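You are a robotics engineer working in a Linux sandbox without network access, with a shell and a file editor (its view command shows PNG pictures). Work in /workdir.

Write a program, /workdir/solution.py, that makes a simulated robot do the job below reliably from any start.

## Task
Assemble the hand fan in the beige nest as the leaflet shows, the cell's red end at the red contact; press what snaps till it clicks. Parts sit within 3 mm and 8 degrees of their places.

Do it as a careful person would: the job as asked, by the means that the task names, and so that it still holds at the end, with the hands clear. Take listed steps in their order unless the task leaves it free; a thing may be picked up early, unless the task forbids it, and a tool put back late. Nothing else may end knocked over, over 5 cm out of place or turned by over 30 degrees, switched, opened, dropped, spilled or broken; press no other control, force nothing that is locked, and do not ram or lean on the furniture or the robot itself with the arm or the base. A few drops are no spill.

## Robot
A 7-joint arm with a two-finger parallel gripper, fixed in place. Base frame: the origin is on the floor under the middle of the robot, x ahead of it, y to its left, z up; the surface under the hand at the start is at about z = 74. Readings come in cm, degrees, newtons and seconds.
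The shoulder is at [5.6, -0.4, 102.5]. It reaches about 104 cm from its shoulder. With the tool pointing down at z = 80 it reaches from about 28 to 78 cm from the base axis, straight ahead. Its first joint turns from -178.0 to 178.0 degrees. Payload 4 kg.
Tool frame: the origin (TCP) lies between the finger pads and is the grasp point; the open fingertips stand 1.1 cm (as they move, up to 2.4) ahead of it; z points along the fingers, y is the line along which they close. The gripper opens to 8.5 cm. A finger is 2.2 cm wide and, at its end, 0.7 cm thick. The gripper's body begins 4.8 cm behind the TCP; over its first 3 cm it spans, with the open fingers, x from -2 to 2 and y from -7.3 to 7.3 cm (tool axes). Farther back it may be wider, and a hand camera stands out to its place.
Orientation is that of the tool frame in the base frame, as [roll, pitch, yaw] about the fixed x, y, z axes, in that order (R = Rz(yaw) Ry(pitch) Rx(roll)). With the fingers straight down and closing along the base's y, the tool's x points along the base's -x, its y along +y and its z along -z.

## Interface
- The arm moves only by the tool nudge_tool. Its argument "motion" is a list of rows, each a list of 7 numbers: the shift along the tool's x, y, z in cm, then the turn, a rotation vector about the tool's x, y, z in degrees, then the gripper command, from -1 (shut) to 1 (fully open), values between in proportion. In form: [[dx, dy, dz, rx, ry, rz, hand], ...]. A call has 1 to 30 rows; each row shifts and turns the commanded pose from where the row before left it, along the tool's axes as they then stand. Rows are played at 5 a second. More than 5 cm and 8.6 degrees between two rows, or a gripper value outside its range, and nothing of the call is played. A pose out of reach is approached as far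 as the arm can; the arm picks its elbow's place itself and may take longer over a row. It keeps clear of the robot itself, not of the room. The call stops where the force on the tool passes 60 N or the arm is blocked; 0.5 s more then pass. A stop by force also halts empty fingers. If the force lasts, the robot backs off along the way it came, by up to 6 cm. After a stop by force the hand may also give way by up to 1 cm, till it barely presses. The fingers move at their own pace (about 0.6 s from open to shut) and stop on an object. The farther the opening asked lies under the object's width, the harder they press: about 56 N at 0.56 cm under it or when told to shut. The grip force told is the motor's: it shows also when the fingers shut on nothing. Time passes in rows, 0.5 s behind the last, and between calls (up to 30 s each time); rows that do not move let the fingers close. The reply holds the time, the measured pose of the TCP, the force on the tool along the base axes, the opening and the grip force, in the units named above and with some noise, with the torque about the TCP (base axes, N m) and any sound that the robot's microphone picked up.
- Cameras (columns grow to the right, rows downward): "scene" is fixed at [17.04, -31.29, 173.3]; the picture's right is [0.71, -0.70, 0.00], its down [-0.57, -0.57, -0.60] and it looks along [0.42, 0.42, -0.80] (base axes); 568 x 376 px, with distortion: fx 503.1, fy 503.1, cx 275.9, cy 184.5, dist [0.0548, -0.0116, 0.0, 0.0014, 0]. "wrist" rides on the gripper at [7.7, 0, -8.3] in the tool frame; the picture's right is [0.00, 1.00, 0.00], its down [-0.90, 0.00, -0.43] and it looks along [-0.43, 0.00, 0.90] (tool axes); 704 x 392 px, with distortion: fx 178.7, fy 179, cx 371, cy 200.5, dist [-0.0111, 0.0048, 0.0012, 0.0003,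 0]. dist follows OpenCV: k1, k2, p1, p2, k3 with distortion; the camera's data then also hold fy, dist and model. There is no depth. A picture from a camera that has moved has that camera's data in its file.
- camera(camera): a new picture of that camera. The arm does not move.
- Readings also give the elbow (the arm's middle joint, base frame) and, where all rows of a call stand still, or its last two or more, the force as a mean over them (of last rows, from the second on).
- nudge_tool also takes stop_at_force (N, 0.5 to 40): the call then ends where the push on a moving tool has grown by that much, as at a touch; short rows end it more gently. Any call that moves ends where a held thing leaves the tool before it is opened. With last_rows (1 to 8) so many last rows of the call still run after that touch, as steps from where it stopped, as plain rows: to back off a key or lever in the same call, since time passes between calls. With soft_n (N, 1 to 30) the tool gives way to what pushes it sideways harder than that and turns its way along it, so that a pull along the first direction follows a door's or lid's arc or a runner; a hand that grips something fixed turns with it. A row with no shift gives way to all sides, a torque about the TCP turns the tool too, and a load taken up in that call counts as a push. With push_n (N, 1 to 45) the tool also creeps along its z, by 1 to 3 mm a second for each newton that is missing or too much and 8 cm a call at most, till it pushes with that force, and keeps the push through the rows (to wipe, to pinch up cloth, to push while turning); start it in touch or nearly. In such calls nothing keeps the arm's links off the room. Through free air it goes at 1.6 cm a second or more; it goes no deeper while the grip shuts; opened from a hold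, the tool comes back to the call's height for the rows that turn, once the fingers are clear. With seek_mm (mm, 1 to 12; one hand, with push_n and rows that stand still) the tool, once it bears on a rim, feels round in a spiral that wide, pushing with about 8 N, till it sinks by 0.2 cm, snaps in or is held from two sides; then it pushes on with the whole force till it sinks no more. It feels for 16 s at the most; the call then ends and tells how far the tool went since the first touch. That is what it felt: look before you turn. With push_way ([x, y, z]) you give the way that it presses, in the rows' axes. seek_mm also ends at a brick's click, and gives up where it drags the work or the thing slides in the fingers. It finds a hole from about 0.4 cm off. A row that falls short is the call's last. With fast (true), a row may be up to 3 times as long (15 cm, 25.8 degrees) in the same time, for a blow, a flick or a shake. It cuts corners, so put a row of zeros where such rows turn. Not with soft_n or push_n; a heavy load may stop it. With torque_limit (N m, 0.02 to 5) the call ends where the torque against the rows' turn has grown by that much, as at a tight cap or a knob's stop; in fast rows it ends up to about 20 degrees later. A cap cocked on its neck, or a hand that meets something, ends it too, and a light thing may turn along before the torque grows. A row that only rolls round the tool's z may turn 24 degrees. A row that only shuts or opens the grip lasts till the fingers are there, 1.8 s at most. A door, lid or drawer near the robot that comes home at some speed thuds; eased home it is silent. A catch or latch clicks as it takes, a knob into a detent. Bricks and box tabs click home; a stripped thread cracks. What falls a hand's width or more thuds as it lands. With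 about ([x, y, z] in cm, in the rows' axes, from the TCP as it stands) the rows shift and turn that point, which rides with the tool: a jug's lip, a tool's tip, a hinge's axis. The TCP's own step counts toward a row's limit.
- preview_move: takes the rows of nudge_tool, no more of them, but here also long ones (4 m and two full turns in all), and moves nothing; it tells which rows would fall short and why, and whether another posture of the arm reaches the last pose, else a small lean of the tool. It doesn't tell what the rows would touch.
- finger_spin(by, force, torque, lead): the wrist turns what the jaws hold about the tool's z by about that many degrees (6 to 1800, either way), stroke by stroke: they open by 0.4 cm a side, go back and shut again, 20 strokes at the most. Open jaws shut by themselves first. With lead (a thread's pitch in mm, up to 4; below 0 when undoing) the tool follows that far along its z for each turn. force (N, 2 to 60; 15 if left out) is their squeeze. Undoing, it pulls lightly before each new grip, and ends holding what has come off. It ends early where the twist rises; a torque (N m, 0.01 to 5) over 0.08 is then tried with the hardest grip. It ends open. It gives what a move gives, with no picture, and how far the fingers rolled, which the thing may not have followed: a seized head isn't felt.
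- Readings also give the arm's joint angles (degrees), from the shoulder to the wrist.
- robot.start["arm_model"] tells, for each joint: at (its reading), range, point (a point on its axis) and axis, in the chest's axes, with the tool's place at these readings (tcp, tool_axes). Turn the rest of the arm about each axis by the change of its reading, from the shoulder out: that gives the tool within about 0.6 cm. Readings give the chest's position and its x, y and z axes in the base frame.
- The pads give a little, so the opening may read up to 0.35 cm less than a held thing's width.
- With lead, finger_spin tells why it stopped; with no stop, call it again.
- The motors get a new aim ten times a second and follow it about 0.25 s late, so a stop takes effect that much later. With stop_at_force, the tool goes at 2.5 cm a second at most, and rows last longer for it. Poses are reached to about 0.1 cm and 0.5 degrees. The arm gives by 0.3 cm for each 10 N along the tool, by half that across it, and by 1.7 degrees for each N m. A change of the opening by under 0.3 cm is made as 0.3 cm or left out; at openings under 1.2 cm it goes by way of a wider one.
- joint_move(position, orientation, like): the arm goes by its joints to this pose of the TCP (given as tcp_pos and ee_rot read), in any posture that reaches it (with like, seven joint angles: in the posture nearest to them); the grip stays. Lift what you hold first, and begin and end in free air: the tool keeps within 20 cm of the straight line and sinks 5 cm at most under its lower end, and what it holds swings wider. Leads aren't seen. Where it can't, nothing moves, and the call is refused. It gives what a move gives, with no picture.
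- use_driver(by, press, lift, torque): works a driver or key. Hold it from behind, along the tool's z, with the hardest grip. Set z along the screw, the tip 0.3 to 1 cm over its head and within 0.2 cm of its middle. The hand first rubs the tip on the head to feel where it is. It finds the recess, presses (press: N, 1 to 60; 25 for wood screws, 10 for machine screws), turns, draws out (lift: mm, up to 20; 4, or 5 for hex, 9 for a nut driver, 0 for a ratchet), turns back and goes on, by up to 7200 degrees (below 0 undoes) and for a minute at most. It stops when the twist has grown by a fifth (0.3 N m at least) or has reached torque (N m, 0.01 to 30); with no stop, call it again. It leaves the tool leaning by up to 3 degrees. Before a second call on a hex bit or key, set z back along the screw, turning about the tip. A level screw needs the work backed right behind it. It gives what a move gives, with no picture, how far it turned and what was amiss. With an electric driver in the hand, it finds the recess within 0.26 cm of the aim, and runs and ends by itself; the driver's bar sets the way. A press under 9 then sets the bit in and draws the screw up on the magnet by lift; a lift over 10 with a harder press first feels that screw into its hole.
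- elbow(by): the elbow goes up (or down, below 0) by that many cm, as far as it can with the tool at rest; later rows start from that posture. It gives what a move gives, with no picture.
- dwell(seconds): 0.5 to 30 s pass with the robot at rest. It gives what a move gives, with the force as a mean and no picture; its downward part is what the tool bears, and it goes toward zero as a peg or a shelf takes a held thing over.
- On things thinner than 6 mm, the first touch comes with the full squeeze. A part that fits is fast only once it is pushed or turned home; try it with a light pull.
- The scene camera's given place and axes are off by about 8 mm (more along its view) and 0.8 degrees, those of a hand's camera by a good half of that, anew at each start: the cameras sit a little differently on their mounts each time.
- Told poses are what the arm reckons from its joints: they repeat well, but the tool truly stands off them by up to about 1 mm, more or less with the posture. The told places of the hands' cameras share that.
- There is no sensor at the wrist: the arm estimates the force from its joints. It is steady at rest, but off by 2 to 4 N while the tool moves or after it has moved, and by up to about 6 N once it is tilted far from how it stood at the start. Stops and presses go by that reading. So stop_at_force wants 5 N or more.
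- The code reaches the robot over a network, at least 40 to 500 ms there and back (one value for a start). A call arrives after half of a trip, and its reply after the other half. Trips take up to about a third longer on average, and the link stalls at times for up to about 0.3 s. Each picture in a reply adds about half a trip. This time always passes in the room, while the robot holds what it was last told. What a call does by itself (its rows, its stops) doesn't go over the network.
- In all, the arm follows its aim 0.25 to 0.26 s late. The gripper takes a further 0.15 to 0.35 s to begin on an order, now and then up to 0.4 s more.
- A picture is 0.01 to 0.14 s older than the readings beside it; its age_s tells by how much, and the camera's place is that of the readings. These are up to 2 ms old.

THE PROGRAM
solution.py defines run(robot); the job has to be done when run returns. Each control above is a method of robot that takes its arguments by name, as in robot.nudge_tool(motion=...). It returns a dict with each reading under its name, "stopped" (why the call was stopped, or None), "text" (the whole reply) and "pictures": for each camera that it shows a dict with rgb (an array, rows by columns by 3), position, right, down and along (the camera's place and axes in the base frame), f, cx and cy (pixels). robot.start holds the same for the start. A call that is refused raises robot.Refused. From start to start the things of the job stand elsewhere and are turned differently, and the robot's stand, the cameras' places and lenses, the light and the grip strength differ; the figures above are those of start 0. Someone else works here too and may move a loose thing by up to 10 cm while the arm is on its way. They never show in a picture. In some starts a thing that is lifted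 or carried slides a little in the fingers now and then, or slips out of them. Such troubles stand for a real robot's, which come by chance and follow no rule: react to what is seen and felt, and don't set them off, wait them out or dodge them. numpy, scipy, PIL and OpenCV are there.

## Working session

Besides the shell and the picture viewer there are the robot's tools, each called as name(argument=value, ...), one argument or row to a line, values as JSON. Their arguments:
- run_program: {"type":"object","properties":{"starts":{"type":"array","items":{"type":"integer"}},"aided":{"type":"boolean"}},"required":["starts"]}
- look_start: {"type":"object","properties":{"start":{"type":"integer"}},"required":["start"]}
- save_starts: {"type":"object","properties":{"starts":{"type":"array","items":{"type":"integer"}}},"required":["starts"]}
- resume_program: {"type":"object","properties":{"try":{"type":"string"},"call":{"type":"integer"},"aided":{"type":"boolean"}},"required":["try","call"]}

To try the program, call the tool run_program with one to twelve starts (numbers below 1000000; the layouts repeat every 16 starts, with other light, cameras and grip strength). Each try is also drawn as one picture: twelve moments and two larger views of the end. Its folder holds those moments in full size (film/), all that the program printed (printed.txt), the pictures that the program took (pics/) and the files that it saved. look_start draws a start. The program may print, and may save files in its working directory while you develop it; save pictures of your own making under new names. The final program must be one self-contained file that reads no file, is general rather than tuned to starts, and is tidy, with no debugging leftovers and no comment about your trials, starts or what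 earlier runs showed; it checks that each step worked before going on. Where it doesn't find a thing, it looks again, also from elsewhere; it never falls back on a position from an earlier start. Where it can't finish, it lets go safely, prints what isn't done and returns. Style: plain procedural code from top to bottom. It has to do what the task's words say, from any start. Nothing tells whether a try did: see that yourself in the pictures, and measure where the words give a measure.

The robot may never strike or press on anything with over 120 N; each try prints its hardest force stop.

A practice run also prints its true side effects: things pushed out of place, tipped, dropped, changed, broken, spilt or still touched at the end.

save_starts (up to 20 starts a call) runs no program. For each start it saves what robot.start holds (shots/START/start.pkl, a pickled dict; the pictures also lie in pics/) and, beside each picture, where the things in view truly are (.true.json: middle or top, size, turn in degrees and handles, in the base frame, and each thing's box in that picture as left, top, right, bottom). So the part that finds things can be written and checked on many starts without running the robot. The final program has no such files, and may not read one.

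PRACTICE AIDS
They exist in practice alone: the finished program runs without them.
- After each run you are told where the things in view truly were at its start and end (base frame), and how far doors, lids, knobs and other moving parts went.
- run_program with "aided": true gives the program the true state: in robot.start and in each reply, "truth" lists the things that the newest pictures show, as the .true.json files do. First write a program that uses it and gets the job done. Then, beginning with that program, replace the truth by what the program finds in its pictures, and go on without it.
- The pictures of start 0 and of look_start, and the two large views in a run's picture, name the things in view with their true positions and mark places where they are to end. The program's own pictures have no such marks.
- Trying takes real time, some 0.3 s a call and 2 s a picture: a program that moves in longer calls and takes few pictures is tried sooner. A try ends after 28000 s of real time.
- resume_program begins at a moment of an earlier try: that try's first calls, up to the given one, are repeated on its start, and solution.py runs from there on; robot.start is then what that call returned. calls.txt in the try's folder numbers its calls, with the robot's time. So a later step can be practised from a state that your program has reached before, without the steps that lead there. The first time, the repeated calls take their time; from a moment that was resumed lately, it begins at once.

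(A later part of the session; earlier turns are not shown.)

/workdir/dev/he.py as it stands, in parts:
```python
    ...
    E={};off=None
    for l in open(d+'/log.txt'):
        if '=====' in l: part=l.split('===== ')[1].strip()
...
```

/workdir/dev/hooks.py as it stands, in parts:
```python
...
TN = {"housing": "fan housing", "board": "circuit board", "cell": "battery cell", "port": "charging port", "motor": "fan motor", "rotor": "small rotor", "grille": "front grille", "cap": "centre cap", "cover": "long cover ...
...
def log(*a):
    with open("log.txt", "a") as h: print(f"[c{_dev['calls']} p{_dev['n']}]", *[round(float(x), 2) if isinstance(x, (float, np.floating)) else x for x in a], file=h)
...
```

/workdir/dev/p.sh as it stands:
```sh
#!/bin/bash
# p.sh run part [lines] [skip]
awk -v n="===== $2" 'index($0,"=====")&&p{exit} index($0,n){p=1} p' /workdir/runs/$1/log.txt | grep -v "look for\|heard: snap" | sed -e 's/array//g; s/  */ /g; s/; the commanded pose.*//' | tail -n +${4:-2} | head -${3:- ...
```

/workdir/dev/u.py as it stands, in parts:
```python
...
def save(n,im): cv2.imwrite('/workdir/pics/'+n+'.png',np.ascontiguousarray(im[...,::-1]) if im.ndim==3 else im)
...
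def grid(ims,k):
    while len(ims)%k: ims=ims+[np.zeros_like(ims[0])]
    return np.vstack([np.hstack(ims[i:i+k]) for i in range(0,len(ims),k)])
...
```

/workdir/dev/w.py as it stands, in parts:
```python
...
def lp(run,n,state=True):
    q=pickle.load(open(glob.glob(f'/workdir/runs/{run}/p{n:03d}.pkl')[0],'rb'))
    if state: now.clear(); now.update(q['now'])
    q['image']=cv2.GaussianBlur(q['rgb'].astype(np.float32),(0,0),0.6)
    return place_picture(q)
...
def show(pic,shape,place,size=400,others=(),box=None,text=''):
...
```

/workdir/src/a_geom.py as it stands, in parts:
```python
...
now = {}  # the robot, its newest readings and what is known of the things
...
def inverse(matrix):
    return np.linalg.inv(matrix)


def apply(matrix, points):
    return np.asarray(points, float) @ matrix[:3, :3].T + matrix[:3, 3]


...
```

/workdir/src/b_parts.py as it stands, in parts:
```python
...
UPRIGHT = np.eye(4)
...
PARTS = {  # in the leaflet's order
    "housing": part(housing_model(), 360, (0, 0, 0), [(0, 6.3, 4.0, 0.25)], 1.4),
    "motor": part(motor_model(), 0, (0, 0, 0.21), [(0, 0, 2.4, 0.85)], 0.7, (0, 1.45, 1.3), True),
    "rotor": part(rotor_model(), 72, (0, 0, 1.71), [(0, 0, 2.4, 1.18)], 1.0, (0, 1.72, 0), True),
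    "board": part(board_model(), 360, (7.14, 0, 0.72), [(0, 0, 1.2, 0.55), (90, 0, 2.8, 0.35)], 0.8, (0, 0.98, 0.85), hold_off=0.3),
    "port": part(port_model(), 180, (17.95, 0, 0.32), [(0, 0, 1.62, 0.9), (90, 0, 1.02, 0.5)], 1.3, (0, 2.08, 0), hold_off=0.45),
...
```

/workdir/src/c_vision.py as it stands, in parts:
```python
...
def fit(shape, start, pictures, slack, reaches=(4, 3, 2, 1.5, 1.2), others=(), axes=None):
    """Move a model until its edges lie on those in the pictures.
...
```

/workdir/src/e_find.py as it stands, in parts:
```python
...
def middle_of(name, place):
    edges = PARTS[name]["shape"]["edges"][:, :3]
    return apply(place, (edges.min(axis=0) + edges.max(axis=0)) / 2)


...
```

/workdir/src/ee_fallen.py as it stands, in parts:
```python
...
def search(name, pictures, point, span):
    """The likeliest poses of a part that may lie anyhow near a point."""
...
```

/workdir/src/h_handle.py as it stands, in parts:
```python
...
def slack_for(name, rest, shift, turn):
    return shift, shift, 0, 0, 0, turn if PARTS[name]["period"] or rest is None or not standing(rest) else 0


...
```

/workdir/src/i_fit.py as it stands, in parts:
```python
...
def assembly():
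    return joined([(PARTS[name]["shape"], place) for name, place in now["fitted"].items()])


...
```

run_program(
  starts=[42,43,49,51,53,33,34,35],
  aided=true,
)

```text
start 42: the program ran to its end; ended at 762 s after 407 calls; force stops 0; side effects: none; picture: runs/022_start42/film.png
truly, at the start (base frame, cm): fan housing middle [43.4, 28.6, 75.5], turned 84.0 degrees; circuit board middle [70.1, -34.7, 74.9], turned 172.0 degrees; red contact middle [71.8, -12.2, 74.9], turned -45.0 degrees; black contact middle [62.7, -11.5, 74.9], turned -148.0 degrees; battery cell middle [59.2, -41.9, 74.9], turned 95.0 degrees; charging port middle [40.4, -20.5, 75.0], turned 41.0 degrees; fan motor middle [63.3, -30.6, 75.2], turned 73.0 degrees; small rotor middle [56.0, 13.4, 74.8], turned -80.0 degrees; front grille middle [87.7, 15.6, 75.0], turned -82.0 degrees; centre cap middle [71.0, 16.4, 74.6], turned -31.0 degrees; long cover middle [43.1, -38.1, 74.8], turned -67.0 degrees; speed knob middle [68.5, -28.2, 74.7], turned -115.0 degrees; power key middle [67.6, -3.1, 74.6], turned 12.0 degrees; leaflet middle [85.2, -13.3, 87.3], turned -93.0 degrees
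truly, at the end (base frame, cm): fan housing middle [53.8, -9.2, 76.7], turned -90.0 degrees; small rotor middle [53.9, -2.1, 77.8], turned -5.0 degrees; front grille middle [53.8, -2.2, 78.9], turned 13.0 degrees; centre cap middle [53.8, -2.2, 79.6], turned 45.0 degrees; long cover middle [53.8, -14.2, 77.1], turned -90.0 degrees; speed knob middle [53.9, -8.5, 77.9], turned -144.0 degrees; power key middle [53.9, -10.2, 77.7], turned 170.0 degrees; leaflet middle [85.2, -13.3, 87.3], turned -93.0 degrees
The fan is assembled.

start 43: the program ran to its end; ended at 856 s after 474 calls; force stops 0; side effects: none; picture: runs/022_start43/film.png
truly, at the start (base frame, cm): fan housing middle [55.6, 47.5, 75.5], turned 76.0 degrees; circuit board middle [70.0, -11.5, 74.9], turned -177.0 degrees; red contact middle [73.7, 10.2, 74.9], turned -7.0 degrees; black contact middle [69.2, 3.5, 74.9], turned -32.0 degrees; battery cell middle [45.9, 3.5, 74.9], turned -78.0 degrees; charging port middle [53.0, -9.4, 75.0], turned 77.0 degrees; fan motor middle [66.7, 52.1, 75.2], turned -11.0 degrees; small rotor middle [70.4, 39.8, 74.8], turned -76.0 degrees; front grille middle [80.2, 58.8, 75.0], turned 28.0 degrees; centre cap middle [43.8, 18.0, 74.6], turned 143.0 degrees; long cover middle [56.5, -2.5, 74.8], turned 6.0 degrees; speed knob middle [78.6, 1.3, 74.7], turned -65.0 degrees; power key middle [73.5, -5.1, 74.6], turned -48.0 degrees
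truly, at the end (base frame, cm): fan housing middle [58.8, 15.8, 76.7], turned -90.0 degrees; small rotor middle [58.9, 23.0, 77.8], turned -11.0 degrees; front grille middle [58.8, 22.8, 78.9], turned 79.0 degrees; centre cap middle [58.8, 22.8, 79.6], turned -152.0 degrees; long cover middle [58.8, 10.8, 77.1], turned -90.0 degrees; speed knob middle [58.8, 16.6, 77.9], turned -169.0 degrees; power key middle [58.8, 14.9, 77.7], turned 170.0 degrees; leaflet middle [91.5, 23.0, 87.3], turned -90.0 degrees
The fan is assembled.

start 49: the program ran to its end; ended at 711 s after 401 calls; force stops 0; side effects: none; picture: runs/022_start49/film.png
truly, at the start (base frame, cm): fan housing middle [39.1, 23.3, 75.5], turned 139.0 degrees; circuit board middle [74.0, -29.1, 74.9], turned 167.0 degrees; red contact middle [72.0, -8.4, 74.9], turned 37.0 degrees; black contact middle [68.5, -22.5, 74.9], turned 112.0 degrees; battery cell middle [69.7, -37.1, 74.9], turned 90.0 degrees; charging port middle [58.6, -40.0, 75.0], turned 50.0 degrees; fan motor middle [69.6, 24.7, 75.2], turned 29.0 degrees; small rotor middle [64.9, 13.2, 74.8], turned 162.0 degrees; front grille middle [81.4, 31.6, 75.0], turned -56.0 degrees; centre cap middle [64.0, -28.8, 74.6], turned -139.0 degrees; long cover middle [43.3, -30.9, 74.8], turned 114.0 degrees; speed knob middle [49.6, -48.4, 74.7], turned 92.0 degrees; power key middle [55.2, -22.6, 74.6], turned -118.0 degrees
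truly, at the end (base frame, cm): fan housing middle [53.8, -4.2, 76.7], turned -90.0 degrees; small rotor middle [53.8, 2.8, 77.8], turned -121.0 degrees; front grille middle [53.8, 2.8, 78.9], turned 12.0 degrees; centre cap middle [53.8, 2.8, 79.6], turned -22.0 degrees; long cover middle [53.8, -9.2, 77.1], turned -90.0 degrees; speed knob middle [53.7, -3.5, 77.9], turned 167.0 degrees; power key middle [53.7, -5.2, 77.7], turned 140.0 degrees; leaflet middle [86.5, -2.7, 87.3], turned -90.0 degrees
The fan is assembled.

start 51: the program ran to its end; ended at 838 s after 483 calls; force stops 0; side effects: none; picture: runs/022_start51/film.png
truly, at the start (base frame, cm): fan housing middle [49.4, 53.2, 75.5], turned 63.0 degrees; circuit board middle [69.0, 12.5, 74.9], turned 2.0 degrees; red contact middle [56.0, -5.4, 74.9], turned 7.0 degrees; black contact middle [67.5, 2.3, 74.9], turned 72.0 degrees; battery cell middle [51.5, -18.3, 74.9], turned -139.0 degrees; charging port middle [57.9, -24.9, 75.0], turned 66.0 degrees; fan motor middle [44.1, 20.2, 75.2], turned -38.0 degrees; small rotor middle [62.4, 29.4, 74.8], turned -32.0 degrees; front grille middle [71.1, 55.3, 75.0], turned 48.0 degrees; centre cap middle [65.6, -2.7, 74.6], turned -173.0 degrees; long cover middle [70.2, -20.8, 74.8], turned 102.0 degrees; speed knob middle [63.9, -32.1, 74.7], turned 1.0 degrees; power key middle [45.9, -17.7, 74.6], turned 29.0 degrees; leaflet middle [86.7, 11.7, 87.3], turned -89.0 degrees
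truly, at the end (base frame, cm): fan housing middle [53.9, 10.9, 76.7], turned -90.0 degrees; small rotor middle [53.9, 18.0, 77.8], turned -13.0 degrees; front grille middle [53.9, 17.9, 78.9], turned 98.0 degrees; centre cap middle [53.9, 17.9, 79.6], turned -80.0 degrees; long cover middle [53.9, 5.8, 77.1], turned -90.0 degrees; speed knob middle [53.8, 11.5, 77.9], turned 167.0 degrees; power key middle [53.8, 9.8, 77.7], turned 116.0 degrees; leaflet middle [86.7, 11.7, 87.3], turned -89.0 degrees
The fan is assembled.

start 53: the program ran to its end; ended at 863 s after 487 calls; force stops 0; side effects: none; picture: runs/022_start53/film.png
truly, at the start (base frame, cm): fan housing middle [64.7, 42.0, 75.5], turned -89.0 degrees; circuit board middle [58.4, -31.8, 74.9], turned 39.0 degrees; red contact middle [71.5, -3.5, 74.9], turned -59.0 degrees; black contact middle [72.6, -16.0, 74.9], turned 1.0 degrees; battery cell middle [63.9, -10.4, 74.9], turned -165.0 degrees; charging port middle [81.8, -17.0, 75.0], turned -49.0 degrees; fan motor middle [49.6, 10.1, 75.2], turned -80.0 degrees; small rotor middle [49.5, 39.7, 74.8], turned 156.0 degrees; front grille middle [81.1, 49.1, 75.0], turned 129.0 degrees; centre cap middle [73.9, 23.7, 74.6], turned 69.0 degrees; long cover middle [51.6, -13.3, 74.8], turned 70.0 degrees; speed knob middle [43.6, -21.7, 74.7], turned -15.0 degrees; power key middle [45.8, 1.3, 74.6], turned -88.0 degrees
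truly, at the end (base frame, cm): fan housing middle [58.8, 10.9, 76.7], turned -90.0 degrees; small rotor middle [58.8, 17.8, 77.8], turned -157.0 degrees; front grille middle [58.7, 17.9, 78.9], turned -178.0 degrees; centre cap middle [58.7, 17.9, 79.6], turned 137.0 degrees; long cover middle [58.8, 5.8, 77.1], turned -90.0 degrees; speed knob middle [58.7, 11.6, 77.9], turned 98.0 degrees; power key middle [58.7, 9.9, 77.7], turned 62.0 degrees; leaflet middle [91.8, 8.3, 87.3], turned -92.0 degrees
The fan is assembled.

start 33: the program ran to its end; ended at 1122 s after 594 calls; force stops 0; side effects: none; picture: runs/022_start33/film.png
truly, at the start (base frame, cm): fan housing middle [39.1, 23.3, 75.5], turned 139.0 degrees; circuit board middle [74.0, -29.1, 74.9], turned 167.0 degrees; red contact middle [72.0, -8.4, 74.9], turned 37.0 degrees; black contact middle [68.5, -22.5, 74.9], turned 112.0 degrees; battery cell middle [69.7, -37.1, 74.9], turned 90.0 degrees; charging port middle [58.6, -40.0, 75.0], turned 50.0 degrees; fan motor middle [69.6, 24.7, 75.2], turned 29.0 degrees; small rotor middle [64.9, 13.2, 74.8], turned 162.0 degrees; front grille middle [81.4, 31.6, 75.0], turned -56.0 degrees; centre cap middle [64.0, -28.8, 74.6], turned -139.0 degrees; long cover middle [43.3, -30.9, 74.8], turned 114.0 degrees; speed knob middle [49.6, -48.4, 74.7], turned 92.0 degrees; power key middle [55.2, -22.6, 74.6], turned -118.0 degrees
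truly, at the end (base frame, cm): fan housing middle [66.1, 5.7, 76.9], turned 7.0 degrees; circuit board middle [66.2, 5.7, 77.3], turned 13.0 degrees; small rotor middle [59.4, 4.9, 78.7], turned -23.0 degrees; front grille middle [81.4, 31.6, 75.0], turned -56.0 degrees; centre cap middle [64.0, -28.8, 74.6], turned -139.0 degrees; long cover middle [71.1, 6.3, 76.7], turned 7.0 degrees; speed knob middle [49.6, -48.4, 74.7], turned 92.0 degrees; power key middle [67.2, 5.7, 78.1], turned 158.0 degrees; leaflet middle [87.6, -2.8, 87.3], turned -92.0 degrees
FAILED key
Not fitted: key, knob, grille, cap

start 34: the program ran to its end; ended at 733 s after 399 calls; force stops 0; side effects: none; picture: runs/022_start34/film.png
truly, at the start (base frame, cm): fan housing middle [48.5, 37.8, 75.5], turned -129.0 degrees; circuit board middle [66.4, -41.6, 74.9], turned -132.0 degrees; red contact middle [71.1, 2.4, 74.9], turned -5.0 degrees; black contact middle [56.9, -14.6, 74.9], turned -35.0 degrees; battery cell middle [64.8, -15.2, 74.9], turned 119.0 degrees; charging port middle [62.2, -35.1, 75.0], turned 147.0 degrees; fan motor middle [66.5, 5.8, 75.2], turned -58.0 degrees; small rotor middle [69.4, 21.7, 74.8], turned -102.0 degrees; front grille middle [82.0, 37.2, 75.0], turned -52.0 degrees; centre cap middle [56.5, 21.2, 74.6], turned 45.0 degrees; long cover middle [47.8, -29.2, 74.8], turned -80.0 degrees; speed knob middle [71.6, -1.8, 74.7], turned -159.0 degrees; power key middle [58.6, -45.7, 74.6], turned -75.0 degrees
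truly, at the end (base frame, cm): fan housing middle [53.8, 0.8, 76.7], turned -90.0 degrees; small rotor middle [53.9, 7.9, 77.8], turned -25.0 degrees; front grille middle [53.8, 7.8, 78.9], turned 12.0 degrees; centre cap middle [53.8, 7.8, 79.6], turned 113.0 degrees; long cover middle [53.8, -4.2, 77.1], turned -90.0 degrees; speed knob middle [53.8, 1.5, 77.9], turned -167.0 degrees; power key middle [53.8, -0.2, 77.7], turned 170.0 degrees; leaflet middle [87.1, 0.5, 87.3], turned -90.0 degrees
The fan is assembled.

start 35: the program ran to its end; ended at 876 s after 467 calls; force stops 0; side effects: none; picture: runs/022_start35/film.png
truly, at the start (base frame, cm): fan housing middle [49.4, 53.2, 75.5], turned 63.0 degrees; circuit board middle [69.0, 12.5, 74.9], turned 2.0 degrees; red contact middle [56.0, -5.4, 74.9], turned 7.0 degrees; black contact middle [67.5, 2.3, 74.9], turned 72.0 degrees; battery cell middle [51.5, -18.3, 74.9], turned -139.0 degrees; charging port middle [57.9, -24.9, 75.0], turned 66.0 degrees; fan motor middle [44.1, 20.2, 75.2], turned -38.0 degrees; small rotor middle [62.4, 29.4, 74.8], turned -32.0 degrees; front grille middle [71.1, 55.3, 75.0], turned 48.0 degrees; centre cap middle [65.6, -2.7, 74.6], turned -173.0 degrees; long cover middle [70.2, -20.8, 74.8], turned 102.0 degrees; speed knob middle [63.9, -32.1, 74.7], turned 1.0 degrees; power key middle [45.9, -17.7, 74.6], turned 29.0 degrees
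truly, at the end (base frame, cm): fan housing middle [53.7, 10.8, 76.7], turned -90.0 degrees; small rotor middle [53.7, 17.9, 77.8], turned 33.0 degrees; front grille middle [53.7, 17.8, 78.9], turned 100.0 degrees; centre cap middle [53.7, 17.8, 79.6], turned -81.0 degrees; long cover middle [53.7, 5.8, 77.1], turned -90.0 degrees; speed knob middle [53.7, 11.6, 77.9], turned -165.0 degrees; power key middle [53.7, 9.9, 77.7], turned -26.0 degrees; leaflet middle [86.7, 11.7, 87.3], turned -89.0 degrees
The fan is assembled.
```

```bash
cd /workdir; python3 dev/s.py 022 -q 8 | cut -c1-170; bash dev/p.sh 022_start33 cover 14; bash dev/p.sh 022_start33 key 50
```

```text
022_start33 FAILED key
Not fitted: key, knob, grille, cap | takes {'board': 2, 'cell': 2, 'key': 7}
  motor: [c54 p20] held 0.65 [-0.139 -0.003] 0.0 err [0.2 0.04 1.25] TRUE [0.08 0.17] foot 1.2 yaw 98.0 tilt 0
  rotor: [c88 p24] pressed -0.03 -0.16 26 [-1.5, 1.5, 27.1] True
  board: [c120 p31] pressed -0.16 -0.18 10 [0.1, 0.6, 10.4] False
  port: [c141 p35] pressed -0.15 -0.17 10 [-1.9, 0.4, 11.2] False
  black contact: [c161 p39] pressed -0.18 -0.19 10 [-0.1, 0.4, 9.8] False
  red contact: [c181 p43] pressed -0.18 -0.18 10 [0.7, 0.0, 10.2] False
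  cell: [c191 p46] gripped 1.24 0.1 0.0 [-0.001 0.001] [-0.561 0.057 3.148] [ 0. 0. -0.]
  cell: [c195 p47] seen cell (True, 0.72, ([ 63.36 , -39.989, 74.9 ]), ([-6.186, -2.782, 0. ])) TRUE [63.5, -39.9] foot 73.7 yaw -1.0 tilt 41
022_start34 The fan is assembled. | takes {'rotor': 2, 'board': 2}
  rotor: [c72 p23] gripped 1.83 0.0 0.04 [-0.062 0.142] [-0.068 0.122 3.523] [ 0. 0. -0.6]
  rotor: [c76 p24] seen rotor (True, 0.86, ([68.614, 13.714, 75.016]), ([-0.714, -8.003, 0. ])) TRUE [68.7, 13.6] foot 74.0 yaw -103.0 tilt 0
022_start35 The fan is assembled. | takes {'housing': 2, 'board': 2, 'key': 4}
  housing: [c36 p14] seen housing (False, 0.53, ([49.477, 52.909, 75.725]), ([0., 0., 0.])) TRUE [57.9, 53.9] foot 74.0 yaw 60.0 tilt 0
  housing: [c48 p20] look near housing 0.53 True at [-35.9 4.5 0. ] tilt 10 TRUE d 0.4 tilt 0
  housing: [c54 p23] look near housing 0.61 False at [-35.9 4.6 0.6] tilt 0 TRUE d 0.4 tilt 0
  board: [c136 p40] !! nudged [-0.01 0.1 0.59] F [-0.5, -0.1, 10.3] w 1.2 
  board: [c142 p41] !! nudged [0.01 0.06 0.58] F [-2.9, -0.6, 10.8] w 1.2 
  board: [c148 p42] !! nudged [-0.01 0.06 0.56] F [-2.8, -1.3, 11.4] w 1.2 
  board: [c165 p46] !! nudged [0.01 0.05 0.6 ] F [-2.8, 0.3, 10.7] w 1.2 
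  board: [c171 p47] !! nudged [-0.04 0.06 0.58] F [-2.1, 1.7, 10.2] w 1.2 
022_start42 The fan is assembled. | takes {'board': 2, 'cell': 2}
  motor: [c58 p20] !! nudged [ 0.01 -0.05 0.11] F [-0.3, 0.6, 10.1] w 2.37 
  red contact: [c178 p43] held 0.69 [ 0.131 -0.01 ] -0.26 err [-0.1 0.03 1.7 ] TRUE [-0.05 0.08] foot 1.5 yaw -90.0 tilt 0
  cell: [c210 p52] look near cell 0.92 False at [28.6 9.8 -0.3] tilt 0 TRUE d 0.2 tilt 62
022_start43 The fan is assembled. | takes {'housing': 2, 'motor': 2, 'rotor': 2, 'black contact': 3}
  housing: [c39 p16] held 0.45 [ 0.229 -0.071] -0.2 err [0.2 0.19 1.91] TRUE [7.02 0.16] foot 1.4 yaw -89.0 tilt 1
  rotor: [c112 p36] look near rotor 0.9 False at [-14.5 1.9 -0.2] tilt 0 TRUE d 0.3 tilt 0
  black contact: [c197 p55] look near black contact 0.77 True at [18.2 9.2 -0.9] tilt 90 TRUE d 0.1 tilt 90
  black contact: [c197 p55] rescue {'cost': 82.72, 'width': 2.4, 'opening': 3.1, 'left': 10.0, 'room': 0.17}
  black contact: [c220 p63] look near black contact 0.68 False at [31.6 7.9 -0.2] tilt 0 TRUE d 0.2 tilt 0
  grille: [c405 p103] seen grille (False, 0.75, ([80.262, 58.994, 75.08 ]), ([0., 0., 0.])) TRUE [80.2, 58.8] foot 74.0 yaw 28.0 tilt 0
  grille: [c417 p109] look near grille 0.84 False at [-36. 21.5 -0.1] tilt 0 TRUE d 0.2 tilt 0
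022_start49 The fan is assembled. | takes {'board': 2, 'cell': 2}
  rotor: [c88 p24] pressed 0.11 -0.04 45 [-5.2, 1.3, 48.6] True
  key: [c281 p66] !! nudged [ 0.01 -0.06 0.05] F [-0.6, 0.3, 10.1] w 1.2 
022_start51 The fan is assembled. | takes {'rotor': 3, 'key': 6}
  motor: [c49 p18] seen motor (False, 0.61, ([44.218, 20.075, 75.15 ]), ([0., 0., 0.])) TRUE [41.2, 29.5] foot 74.0 yaw -47.0 tilt 0
  motor: [c61 p24] look near motor 0.68 False at [-11.5 -12.7 -0. ] tilt 0 TRUE d 0.1 tilt 0
  motor: [c67 p26] held 0.74 [-0.135 -0.022] 0.0 err [ 0.19 -0.01 1.41] TRUE [0.15 0.05] foot 1.3 yaw 3.0 tilt 0
  rotor: [c101 p35] look near rotor 0.96 True at [-10.9 6.8 0.1] tilt 10 TRUE d 0.2 tilt 10
  rotor: [c101 p35] rescue {'cost': 19.47, 'width': 2.37, 'opening': 3.57, 'left': 0.0, 'room': 1.93}
  rotor: [c122 p43] look near rotor 0.91 False at [-15.1 4.4 -0.2] tilt 0 TRUE d 0.2 tilt 0
  key: [c317 p86] look near key 0.83 True at [29.8 -6.8 -0.4] tilt 179 TRUE d 0.2 tilt 0
  key: [c317 p86] rescue {'cost': 48.74, 'width': 1.18, 'opening': 2.38, 'left': 0.0, 'room': 1.59}
022_start53 The fan is assembled. | takes {'housing': 2, 'port': 2, 'cap': 8}
  knob: [c305 p72] laid [0.01 0.08 1.69]
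  grille: [c334 p78] gripped 2.04 0.1 0.08 [-0.062 0.039] [-1.893 0.126 3.364] [0. 0. 0.]
  grille: [c338 p79] seen grille (True, 0.51, ([82.424, 57.075, 75.08 ]), ([1.305, 7.882, 0. ])) TRUE [82.4, 56.9] foot 74.0 yaw 129.0 tilt 0
  cap: [c390 p91] gripped 3.28 26.7 0.4 [0.106 0.047] [0.153 0.053 2.646] [ 0. 0. -0.]
  cap: [c393 p92] held 0.82 [-0.161 -0.032] 0.0 err [ 0.19 -0.02 1.64] TRUE [ 0.21 -0.07] foot 1.6 yaw 140.0 tilt 0
  cap: [c404 p95] gripped 3.28 27.0 0.44 [0.108 0.049] [0.13 0.026 2.711] [0. 0. 0.]
  cap: [c406 p96] held 0.72 [-0.156 -0.004] -0.0 err [ 0.12 -0.03 1.6 ] TRUE [ 0.11 -0.07] foot 1.6 yaw 139.0 tilt 0
  cap: [c417 p99] gripped 3.28 26.7 0.37 [ 0.117 -0.039] [0.147 0.049 2.685] [ 0. 0. -0.]
[c219 p52] seen cover (True, 0.98, ([ 43.035, -31.038, 74.875]), ([ 0.131, 0.208, -0. ])) TRUE [43.3, -30.9] foot 74.0 yaw 114.0 tilt 0
[c221 p52] take True 2.3 -65.55 [-0. -0.] miss 0.05
[c223 p53] gripped 4.0 25.1 0.86 [0.033 0.055] [0.649 0.045 2.737] [0. 0. 0.1]
[c226 p54] held 0.87 [ 0.005 -0.005] 0.05 err [ 0.05 -0.01 2.26] TRUE [-0.02 0.16] foot 2.3 yaw -90.0 tilt 0
[c228 p54] touch [0. 0.06 0.11] F [1.6, 1.8, 0.8] w 4.0 stop
[c237 p54] pressed -0.02 -0.19 26 [-1.7, 1.6, 27.8] True
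[c241 p55] SEATED cover 0.88 0 [-0.035 -0.017] -0.08 housing [ 0.134 -0.066] -0.05 TRUE [-0.12 0.16] foot 0.0 yaw -90.0 tilt 0
[c243 p56] seen key (True, 0.68, ([ 54.983, -22.683, 74.59 ]), ([ 0.004, -0.105, 0. ])) TRUE [55.2, -22.6] foot 74.0 yaw -118.0 tilt 90
[c245 p56] take False 1.72 62.49 [ 0. -0.] miss 0.04
[c247 p57] gripped 1.2 27.9 0.53 [0.062 0.02 ] [-0.634 0.068 2.041] [ 0.1 0. -0. ]
[c247 p57] lay at [ 57.331 -28.384 74.59 ] 62.0 [-0.169 -0.152]
[c250 p58] laid [ 0.08 0. -0.01]
[c255 p59] seen key (True, 0.67, ([ 58.225, -27.976, 74.59 ]), ([ 0.532, -0.277, -0. ])) TRUE [58.4, -27.8] foot 73.8 yaw -28.0 tilt 90
[c257 p59] take False 0.89 -117.95 [-0. 0.] miss 0.03
[c259 p60] gripped 1.2 20.3 0.89 [-0.071 0.023] [0.741 0.038 2.002] [-0.1 -0. 0. ]
[c259 p60] lay at [ 58.056 -27.014 74.59 ] 62.0 [-0.034 0.086]
[c263 p61] laid [-0.06 -0.02 -0.06]
[c268 p62] seen key (True, 0.71, ([ 57.659, -27.677, 74.59 ]), ([-0.035, 0.022, 0. ])) TRUE [57.9, -27.5] foot 73.8 yaw 152.0 tilt 90
[c272 p64] bore 0.89 {1: -0.025544524, -1: 0.33442187} [-0.026 0.039 0. ] 61.48
[c274 p64] take None None -118.52 [-28.644 -52.721] miss 0.04
[c276 p65] gripped 1.2 25.5 1.0 [-0.026 0.012] [-0.11 0.058 3.235] [-0.2 0. 0. ]
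[c276 p65] lay at [ 59.499 -23.997 74. ] 36.0 [-24.285 -17.779]
[c279 p66] laid [ 0.09 -0.01 -0.05]
[c283 p67] seen key (True, 0.91, ([ 59.541, -23.917, 74.775]), ([0.042, 0.081, 0. ])) TRUE [59.8, -23.8] foot 74.0 yaw -80.0 tilt 0
[c285 p67] take True 2.66 -23.91 [-0. -0.] miss 0.08
[c287 p68] gripped 1.2 20.9 0.83 [0.038 0.008] [-0.011 0.082 3.498] [0. 0. 0.]
[c290 p69] held 0.68 [ 0.003 -0.029] 0.0 err [ 0.02 -0.07 1.73] TRUE [-0.12 0.08] foot 1.8 yaw 33.0 tilt 0
[c292 p69] touch [0.06 0.09 0.1 ] F [1.4, -0.2, 0.9] w 1.2 stop
[c300 p69] pressed -0.04 -0.22 18 [0.4, 0.7, 18.3] True
[c313 p75] look near key 0.79 True at [8.1 0.1 2.5] tilt 174 TRUE d 0.2 tilt 0
[c313 p75] rescue {'cost': 96.4, 'width': 1.18, 'opening': 2.38, 'left': 20.0, 'room': 0.21}
[c315 p75] take None 0.21 -15.18 [-3.627 1.475] miss 0.05
[c317 p76] gripped 1.2 20.5 1.0 [-0.014 0.074] [-0.584 0.05 2.051] [-0. -0. 0.]
[c317 p76] lay at [64.404 -4.842 75.047] 86.0 [ 4.502 59.876]
[c321 p77] laid [-0.06 0.09 2.42]
[c336 p83] look near key 0.38 True at [-1.9 11.5 3.1] tilt 170 TRUE d 0.2 tilt 3
[c372 p101] look near key 0.41 True at [-1.9 11.4 3.1] tilt 171 TRUE d 0.2 tilt 3
[c385 p107] look near key 0.44 True at [-1.9 11.4 3.1] tilt 172 TRUE d 0.2 tilt 3
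[c433 p131] rescue {'cost': 39.27, 'width': 1.18, 'opening': 2.38, 'left': 0.0, 'room': 3.01}
[c435 p131] take None 3.01 75.24 [ -9.109 -30.289] miss 0.12
[c437 p132] gripped 1.2 21.5 0.35 [-0.009 0.002] [-0.799 -0.085 2.113] [ 0. -0. -0.]
[c437 p132] lay at [67.502 3.552 74.57 ] 94.0 [-3.539 49.89 ]
[c438 p132] !! stopped in row 15: the held thing left the tool
[c450 p138] look near key 0.45 True at [-2. 11.2 3. ] tilt 165 TRUE d 0.3 tilt 16
[c488 p156] look near key 0.43 True at [-2. 11.2 3. ] tilt 164 TRUE d 0.3 tilt 16
[c500 p162] look near key 0.45 True at [-2. 11.2 2.9] tilt 164 TRUE d 0.3 tilt 16
[c548 p186] rescue {'cost': 37.92, 'width': 1.18, 'opening': 2.38, 'left': 0.0, 'room': 2.29}
[c550 p186] take None 2.29 126.04 [ 14.506 -20.078] miss 0.18
[c552 p187] gripped 1.2 24.9 0.46 [0.004 0.007] [-0.667 -0.082 2.167] [0. 0. 0.]
[c552 p187] lay at [67.505 3.552 74.57 ] 94.0 [-3.701 49.953]
[c553 p187] !! stopped in row 14: the held thing left the tool
[c565 p193] look near key 0.44 True at [-2.7 13.6 2.8] tilt 164 TRUE d 0.4 tilt 17
[c593 p206] FAILED key
```

```bash
cd /workdir && cat > dev/z.py <<'E'
"""z.py NNN...: press heights per start"""
import sys,glob,re,numpy as np
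np.set_printoptions(precision=2,suppress=True,linewidth=200)
for b in sys.argv[1:]:
  for d in sorted(glob.glob(f'/workdir/runs/{b}_*')):
    part=None; P={}
    for l in open(d+'/log.txt'):
        if '=====' in l: part=l.split('===== ')[1].strip()
        m=re.search(r'pressed (\S+) (\S+) (\d+)',l)
        if m: P[part]=(float(m[1]),float(m[2]),int(m[3]))
    print(d[-11:].replace('start',''),' '.join(f'{int(round(v[1]*100)):4d}' for v in P.values()),'|',' '.join(str(v[2]) for v in P.values() if v[2]>10))
E
python3 dev/z.py 020 021 022
cat > /tmp/a.py <<'E'
exec(open('/workdir/dev/w.py').read())
ims=[]
for run,a,b,name in (('022_start53',91,92,'cap'),('022_start53',95,96,'cap'),('022_start33',19,20,'motor'),('022_start51',25,26,'motor')):
    p=lp(run,a); th=now['things'][name]['place']; sh=PARTS[name]['shape']; pl,s=fit(sh,th,[p],slack_for(name,UPRIGHT,.15,3))
    ims+=[show(p,sh,th,330,text='hover'),show(p,sh,pl,330,text='grip')]
    q=lp(run,b); ex=q['tool']@now['held']['pose']; pl,s=fit(sh,ex,[q],slack_for(name,UPRIGHT,.15,3)); ims+=[show(q,sh,ex,330,text='exp'),show(q,sh,pl,330,text='meas')]
save('t',grid(ims,4))
E
python3 /tmp/a.py
```

```text
020_32   -1   -3   -2   -3   -3   -1   -3   -3 | 26 34 26
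020_36    2   -1   -2    0    0   -2   -5   -2   -2    2   -2   -1 | 18 34 26 40 18
020_38    1   -4   -2   -2   -2   -1   -2   -2   -5    0   -4   -2 | 18 40 18 18 34 18
020_39    3    0    2    1   -2    0   -4   -1   -1   -1   -3    1 | 18 40 26 18 34 26
020_40    6    3    3    4    0    3   -1    2    2    4   -2    2 | 26 40 26 40 18
020_41    0   -3   -2    0   -3   -1   -4   -3   -2    0   -4   -1 | 18 40 26 34 26
021_42  | 
021_43    3   -1   -1    1 | 18 40
021_44    4   -1   -1   -1   -1    1   -3   -2   -3    0   -3   -1 | 26 34 18 34 26
021_45    1    0   -2   -3   -3   -3   -5   -4   -3   -2   -3    0 | 26 26 26 34 26
021_46   -1   -1   -2   -2   -3   -2   -5   -6   -5   -3   -3   -1 | 18 34 26 18 18 26 26
021_47    1   -4   -2    0   -5   -3   -2   -3   -1   -3   -3   -2 | 18 40 26 18 34 26
021_48   -1   -4   -5   -5   -3   -5   -4   -6   -4   -4   -7   -1 | 18 26 18 26 18
021_50    1    0    0    1    2    2   -1    0    0    0    0    3 | 26 26 18 18 18 26 18
022_33  -13  -16  -18  -17  -19  -18  -20  -19  -22 | 26 26 26 18
022_34    2    0    1    0   -1   -1    0   -4   -5    3   -2    2 | 18 40 26 18 40 18
022_35    6    2    4    4    3    3    1    5    1    3    0    4 | 34 34 18 18 40 26
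022_42    3    2    4    5    1    2    1    0    4    3    0    2 | 26 40 26 26 26
022_43    3    2    2    3    2    1   -2    1    1    0    0    0 | 18 40 26 18 26 26
022_49    0   -4   -2   -5   -3   -5   -4   -2   -3   -2   -4   -2 | 18 45 18 34 26
022_51    0   -3   -1    0    0   -1   -4   -3   -3   -1   -2   -1 | 26 34 18 18 26 18
022_53    4    1    2    2    1    1   -3    1   -1    2   -1    2 | 26 26 18 26 26
```

View /workdir/pics/t.png

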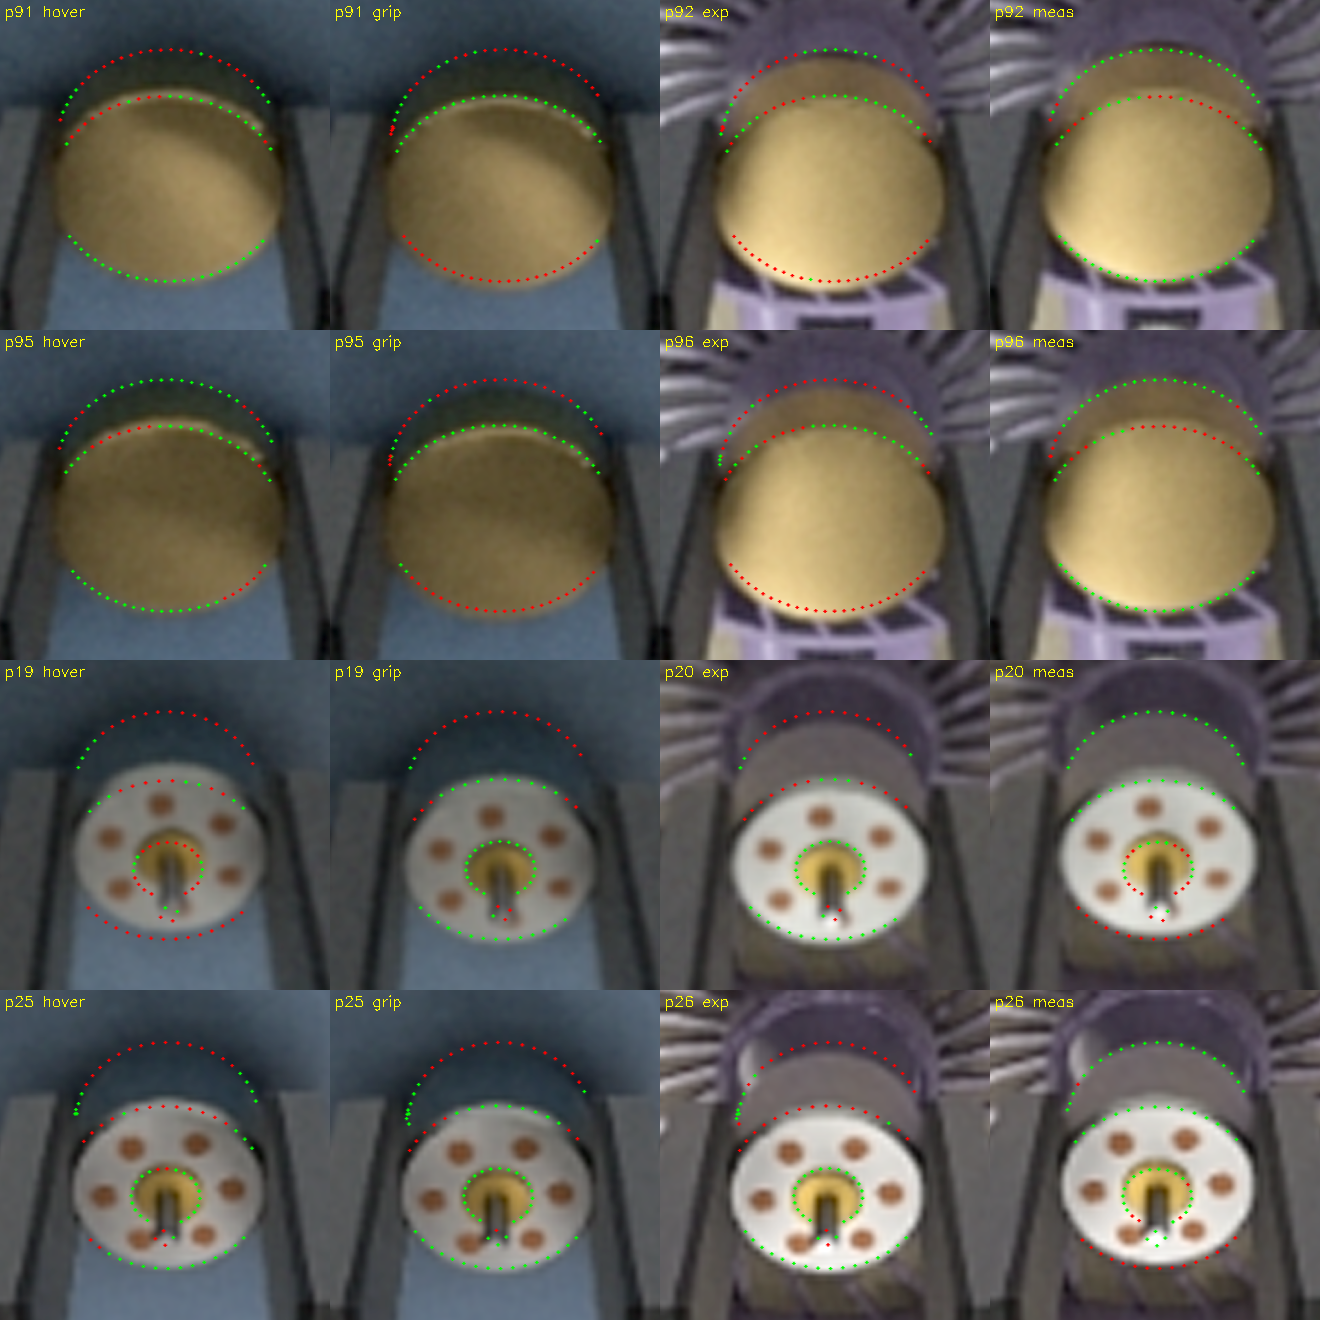

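```bash
cd /workdir && cat > dev/hb.py <<'E'
"""held-pose bias against truth"""
exec(open('/workdir/dev/w.py').read())
import re
exec(re.search(r'TN = .*',open('/workdir/dev/hooks.py').read())[0])
S={}
for d in sorted(sum([glob.glob(f'/workdir/runs/{b}_*') for b in sys.argv[1:]],[])):
    run=d.split('/')[-1]; seen=set()
    for l in open(d+'/log.txt'):
        m=re.match(r'\[c\d+ p(\d+)\]\s+held ',l)
        if not m: continue
        p=lp(run,int(m[1])); name=now['held']['name']
        if name in seen or name=='housing': continue
        seen.add(name); T=p['truth']; t,h=T.get(TN[name]),T.get(TN['housing'])
        if not t or t['call']!=p['call'] or h['call']!=p['call']: continue
        sh=PARTS[name]['shape']; ex=p['tool']@now['held']['pose']; oth=[(assembly()['solids'],now['housing'])]
        b,s=fit(sh,ex,[p],slack_for(name,UPRIGHT,.15,2),others=oth)
        c,s2=fit(sh,ex,[p],(.15,.15,.15,0,0,2*bool(PARTS[name]['period'])),others=oth)
        R=now['housing'][:3,:3]; true=(np.array(t['centre'])-h['centre'])@R+(7,0,0)
        e=lambda x:(apply(inverse(now['housing']),middle_of(name,x))-true)[:2]
        S.setdefault(name,[]).append([*e(ex),*e(b),*e(c),(c-ex)[2,3],s,s2])
np.set_printoptions(precision=2)
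for k,v in S.items(): print(f'{k[:6]:6}',len(v),np.mean(v,0),np.std(v,0)[:7])
E
python3 dev/hb.py 020 021 022; bash dev/p.sh 022_start35 board 30
```

```text
motor  21 [-0.07  0.02  0.02  0.02  0.04  0.02 -0.03  0.78  0.79] [0.06 0.07 0.07 0.07 0.07 0.07 0.02]
rotor  21 [-0.08 -0.03 -0.09 -0.02 -0.07 -0.02 -0.05  0.82  0.84] [0.11 0.11 0.11 0.11 0.11 0.11 0.03]
board  21 [-0.01 -0.02  0.   -0.02 -0.02 -0.02  0.03  0.72  0.72] [0.06 0.09 0.05 0.08 0.05 0.08 0.03]
port   21 [0.05 0.01 0.06 0.01 0.05 0.01 0.   0.78 0.78] [0.04 0.04 0.04 0.05 0.04 0.05 0.02]
black  20 [ 0.02  0.02 -0.    0.02 -0.01  0.02  0.01  0.83  0.83] [0.05 0.08 0.06 0.09 0.06 0.09 0.01]
red co 20 [ 0.    0.02 -0.02  0.01 -0.01  0.01 -0.01  0.77  0.78] [0.05 0.07 0.07 0.08 0.06 0.08 0.03]
cell   20 [ 0.01 -0.01  0.    0.01  0.02  0.   -0.01  0.77  0.79] [0.05 0.06 0.06 0.06 0.06 0.06 0.05]
cover  20 [-0.03 -0.01 -0.03 -0.01 -0.04 -0.01 -0.01  0.86  0.89] [0.05 0.06 0.04 0.06 0.04 0.06 0.08]
key    19 [ 0.   -0.01 -0.01 -0.01 -0.01 -0.01  0.    0.69  0.69] [0.04 0.05 0.04 0.05 0.04 0.05 0.01]
knob   18 [-0.    0.   -0.    0.01  0.    0.01 -0.    0.77  0.77] [0.05 0.06 0.04 0.06 0.05 0.06 0.01]
grille 18 [-0.    0.   -0.    0.01  0.    0.01 -0.02  0.86  0.86] [0.03 0.04 0.03 0.04 0.03 0.04 0.02]
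cap    18 [-0.    0.02  0.01  0.02 -0.02  0.01  0.04  0.89  0.9 ] [0.06 0.06 0.06 0.06 0.05 0.06 0.02]
[c127 p38] seen board (True, 0.8, ([69.143, 12.492, 74.927]), ([-0.183, -0.052, -0. ])) TRUE [69.0, 12.5] foot 74.0 yaw 2.0 tilt 0
[c129 p38] take True 2.12 2.88 [ 0. -0.] miss 0.07
[c131 p39] gripped 1.2 27.9 0.6 [-0.009 0.032] [0.011 0.047 3.006] [0. 0. 0.3]
[c133 p40] held 0.66 [-0.036 -0.02 ] 0.48 err [-0.11 -0.08 1.37] TRUE [-0.16 -0.12] foot 1.4 yaw -90.0 tilt 1
[c135 p40] touch [-0.01 0.07 0.61] F [-0.1, 0.6, 1.4] w 1.2 stop
[c136 p40] !! nudged [-0.01 0.1 0.59] F [-0.5, -0.1, 10.3] w 1.2 
[c139 p41] held 0.63 [-0.039 -0.022] 0.54 err [-0.1 0.01 1.4 ] TRUE [-0.16 -0.12] foot 1.4 yaw -89.0 tilt 0
[c141 p41] touch [0.04 0.04 0.6 ] F [-1.2, 0.4, 0.5] w 1.2 stop
[c142 p41] !! nudged [0.01 0.06 0.58] F [-2.9, -0.6, 10.8] w 1.2 
[c145 p42] held 0.61 [-0.073 0.011] 1.45 err [-0.02 -0.09 1.35] TRUE [ 0.04 -0.12] foot 1.4 yaw -90.0 tilt 1
[c147 p42] touch [-0. 0.05 0.59] F [-2.5, -0.7, 0.2] w 1.2 stop
[c148 p42] !! nudged [-0.01 0.06 0.56] F [-2.8, -1.3, 11.4] w 1.2 
[c149 p42] lay at [42.77 7.901 74. ] 12.0 [-0.038 0.107]
[c152 p43] laid [ 0.01 0.03 -0.1 ]
[c156 p44] seen board (True, 0.69, ([42.743, 8.031, 74.928]), ([-0.027, 0.131, 0. ])) TRUE [42.6, 8.0] foot 74.0 yaw 12.0 tilt 0
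[c158 p44] take True 2.12 13.08 [ 0. -0.] miss 0.06
[c160 p45] gripped 1.2 30.2 0.75 [0.02 0.039] [0.073 0.04 2.906] [0. 0. 0.6]
[c162 p46] held 0.62 [-0.048 -0.001] 1.12 err [-0.07 -0.01 1.48] TRUE [-0.06 -0.12] foot 1.4 yaw -90.0 tilt 0
[c164 p46] touch [0.02 0.05 0.65] F [-0.5, 0.8, 3.8] w 1.2 
[c165 p46] !! nudged [0.01 0.05 0.6 ] F [-2.8, 0.3, 10.7] w 1.2 
[c168 p47] held 0.67 [-0.047 0.009] 0.71 err [-0.03 -0.04 1.46] TRUE [-0.06 -0.12] foot 1.4 yaw -90.0 tilt 2
[c170 p47] touch [-0.03 0.03 0.59] F [-1.8, 1.3, 1.2] w 1.2 stop
[c171 p47] !! nudged [-0.04 0.06 0.58] F [-2.1, 1.7, 10.2] w 1.2 
[c174 p48] held 0.63 [-0.042 0.003] 0.44 err [-0.02 -0.09 1.46] TRUE [-0.06 -0.22] foot 1.4 yaw -90.0 tilt 2
[c176 p48] touch [ 0.01 -0.05 0.22] F [-1.2, -0.2, 0.3] w 1.2 
[c183 p48] pressed 0.06 0.04 10 [0.1, 2.1, 10.1] False
[c186 p49] SEATED board 0.69 0 [-0.04 -0.02] 0.49 housing [0.116 0.083] 0.03 TRUE [-0.06 -0.12] foot -0.0 yaw -90.0 tilt 0
```

```bash
cd /workdir && cat > dev/n.py <<'E'
"""n.py NNN...: touches per part; which went in"""
import sys,glob,re,numpy as np
np.set_printoptions(precision=2,suppress=True,linewidth=200)
S={}
for b in sys.argv[1:]:
  for d in sorted(glob.glob(f'/workdir/runs/{b}_*')):
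    part=None; L=open(d+'/log.txt').read().split('\n')
    for i,l in enumerate(L):
        if '=====' in l: part=l.split('===== ')[1].strip()
        m=re.search(r'touch \[([^\]]*)\]',l)
        if m:
            v=[float(x) for x in m[1].split()]; n=re.search(r'nudged \[([^\]]*)\]',' '.join(L[i+1:i+3]))
            S.setdefault(part,[]).append((d[-2:],*v,float(n[1].split()[2]) if n else None))
for k,v in S.items():
    ok=np.array([x[1:4] for x in v if x[4] is None]); print(f'{k[:6]:6}',len(ok),ok.mean(0),ok.std(0),'nudged:',*[f'{x[0]}({x[1]:.2f},{x[2]:.2f}) {x[3]:.2f}>{x[4]:.2f};' for x in v if x[4] is not None])
E
python3 dev/n.py 020 021 022
```

```text
housin 22 [0.01 0.01 0.03] [0.03 0.03 0.02] nudged:
motor  20 [-0.01  0.02  0.13] [0.03 0.03 0.02] nudged: 42(-0.00,-0.01) 0.40>0.11;
rotor  21 [-0.02  0.01  0.16] [0.03 0.03 0.04] nudged:
board  21 [ 0.32 -0.    0.36] [1.5  0.05 0.31] nudged: 35(-0.01,0.07) 0.61>0.59; 35(0.04,0.04) 0.60>0.58; 35(-0.00,0.05) 0.59>0.56; 35(0.02,0.05) 0.65>0.60; 35(-0.03,0.03) 0.59>0.58;
port   21 [0.01 0.   0.44] [0.04 0.04 0.03] nudged:
black  20 [-0.    0.    0.25] [0.02 0.03 0.04] nudged:
red co 20 [-0.01 -0.01  0.25] [0.03 0.03 0.04] nudged:
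cell   20 [-0.    0.01  0.3 ] [0.04 0.04 0.03] nudged:
cover  20 [-0.02  0.    0.15] [0.04 0.04 0.02] nudged: 47(-0.01,0.11) 0.39>0.38; 48(-0.07,0.14) 0.45>0.42; 48(-0.03,0.10) 0.44>0.39; 48(-0.03,0.08) 0.49>0.39;
key    18 [-0.01  0.04  0.11] [0.05 0.04 0.04] nudged: 49(0.02,0.11) 0.61>0.05;
knob   18 [-0.01  0.01  0.11] [0.03 0.03 0.04] nudged:
grille 18 [-0.03  0.03  0.15] [0.02 0.04 0.02] nudged:
cap    18 [-0.03  0.04  0.15] [0.03 0.03 0.02] nudged:
```

```bash
cd /workdir && bash dev/p.sh 022_start53 knob 14; grep -A9 "^#305 " runs/022_start53/replies.txt | cut -c1-200 | head -12; grep -h "laid" runs/02[012]_*/log.txt | sed 's/.*laid \[//; s/\]//' | awk '{print $3}' | sort -n | (head -3; echo; tail -6) | tr '\n' ' '; python3 dev/s.py 022 -v 0 | sed -n '/seat share/,/touch/p' | head -15
```

```text
[c283 p65] seen knob (True, 0.99, ([ 43.65 , -21.572, 74.7 ]), ([0.003, 0.008, 0. ])) TRUE [43.6, -21.7] foot 74.0 yaw -15.0 tilt 90
[c285 p65] take False 1.77 -14.88 [-0. -0.] miss 0.06
[c287 p66] gripped 1.4 26.0 0.83 [-0.048 -0.033] [0.96 0.015 1.901] [ 0. 0. -0.]
[c287 p66] lay at [ 45.262 -20.145 74.7 ] 32.0 [-0.146 -0.052]
[c290 p67] laid [ 0.09 0.06 -0.04]
[c294 p68] seen knob (True, 0.98, ([ 44.604, -20.704, 74.7 ]), ([ 0.154, -0.047, 0. ])) TRUE [44.6, -20.8] foot 73.9 yaw -58.0 tilt 90
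[c298 p70] bore 0.78 {1: 0.48373866, -1: -0.05011511} [0.063 0.026 0. ] -148.13
[c300 p70] take None None -148.13 [-50.957 -31.677] miss 0.11
[c302 p71] gripped 1.4 26.2 0.68 [ 0.024 -0.006] [0.097 0.016 3.661] [ 0.7 -0. 0. ]
[c302 p71] lay at [ 45.796 -17.896 74. ] -24.0 [-27.026 13.095]
[c305 p72] laid [0.01 0.08 1.69]
[c309 p73] seen knob (True, 0.97, ([ 45.802, -17.818, 74.96 ]), ([0.006, 0.078, 0. ])) TRUE [45.8, -17.9] foot 74.0 yaw -16.0 tilt 0
[c311 p73] take True 2.82 -23.9 [-0. -0.] miss 0.02
[c313 p74] gripped 1.36 27.7 0.79 [-0.005 -0.007] [0. 0.026 3.687] [0. 0. 0.]
#305 nudge_tool {'motion': 13, 'stop_at_force': 5}
time_s: 567.9
tcp_pos: [47.34, -18.64, 78.91]
ee_rot: [-179.1, 30.0, -23.6]
contact_force: [-1.4, -0.4, 2.0]
ft_torque: [0.12, -0.5, -0.05]
gripper_width: 1.4
grip_force: 26.5
joint angles: [-21.3, 58.1, 7.0, 69.1, -5.4, 83.1, 4.9]
elbow: [39.11, -13.51, 124.61]
-0.1 -0.1 -0.07  seat share,base,dx,dy
   housing n8 [0.77 0.   0.   0.  ] [0.05 0.   0.   0.01]
   motor   n8 [ 0.68  0.   -0.01  0.  ] [0.06 0.   0.05 0.01]
   rotor   n8 [ 0.97  0.   -0.03  0.01] [0.02 0.   0.01 0.01]
   board   n8 [ 0.71  0.   -0.01 -0.01] [0.02 0.   0.03 0.02]
   port    n8 [ 0.78  0.    0.05 -0.  ] [0.08 0.   0.05 0.03]
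   black c n8 [ 0.81  0.    0.   -0.03] [0.03 0.   0.01 0.01]
   red con n8 [ 0.82  0.   -0.05 -0.02] [0.05 0.   0.03 0.03]
   cell    n8 [ 0.94  0.    0.   -0.05] [0.02 0.   0.06 0.06]
   cover   n8 [ 0.92  0.   -0.02 -0.02] [0.03 0.   0.02 0.  ]
   key     n7 [ 0.87  0.    0.02 -0.01] [0.05 0.   0.02 0.05]
   knob    n7 [ 0.78  0.   -0.   -0.02] [0.1  0.   0.03 0.03]
   grille  n7 [ 0.81  0.   -0.05  0.01] [0.04 0.   0.03 0.01]
   cap     n7 [ 0.77  0.   -0.04 -0.01] [0.07 0.   0.03 0.01]
touch
```

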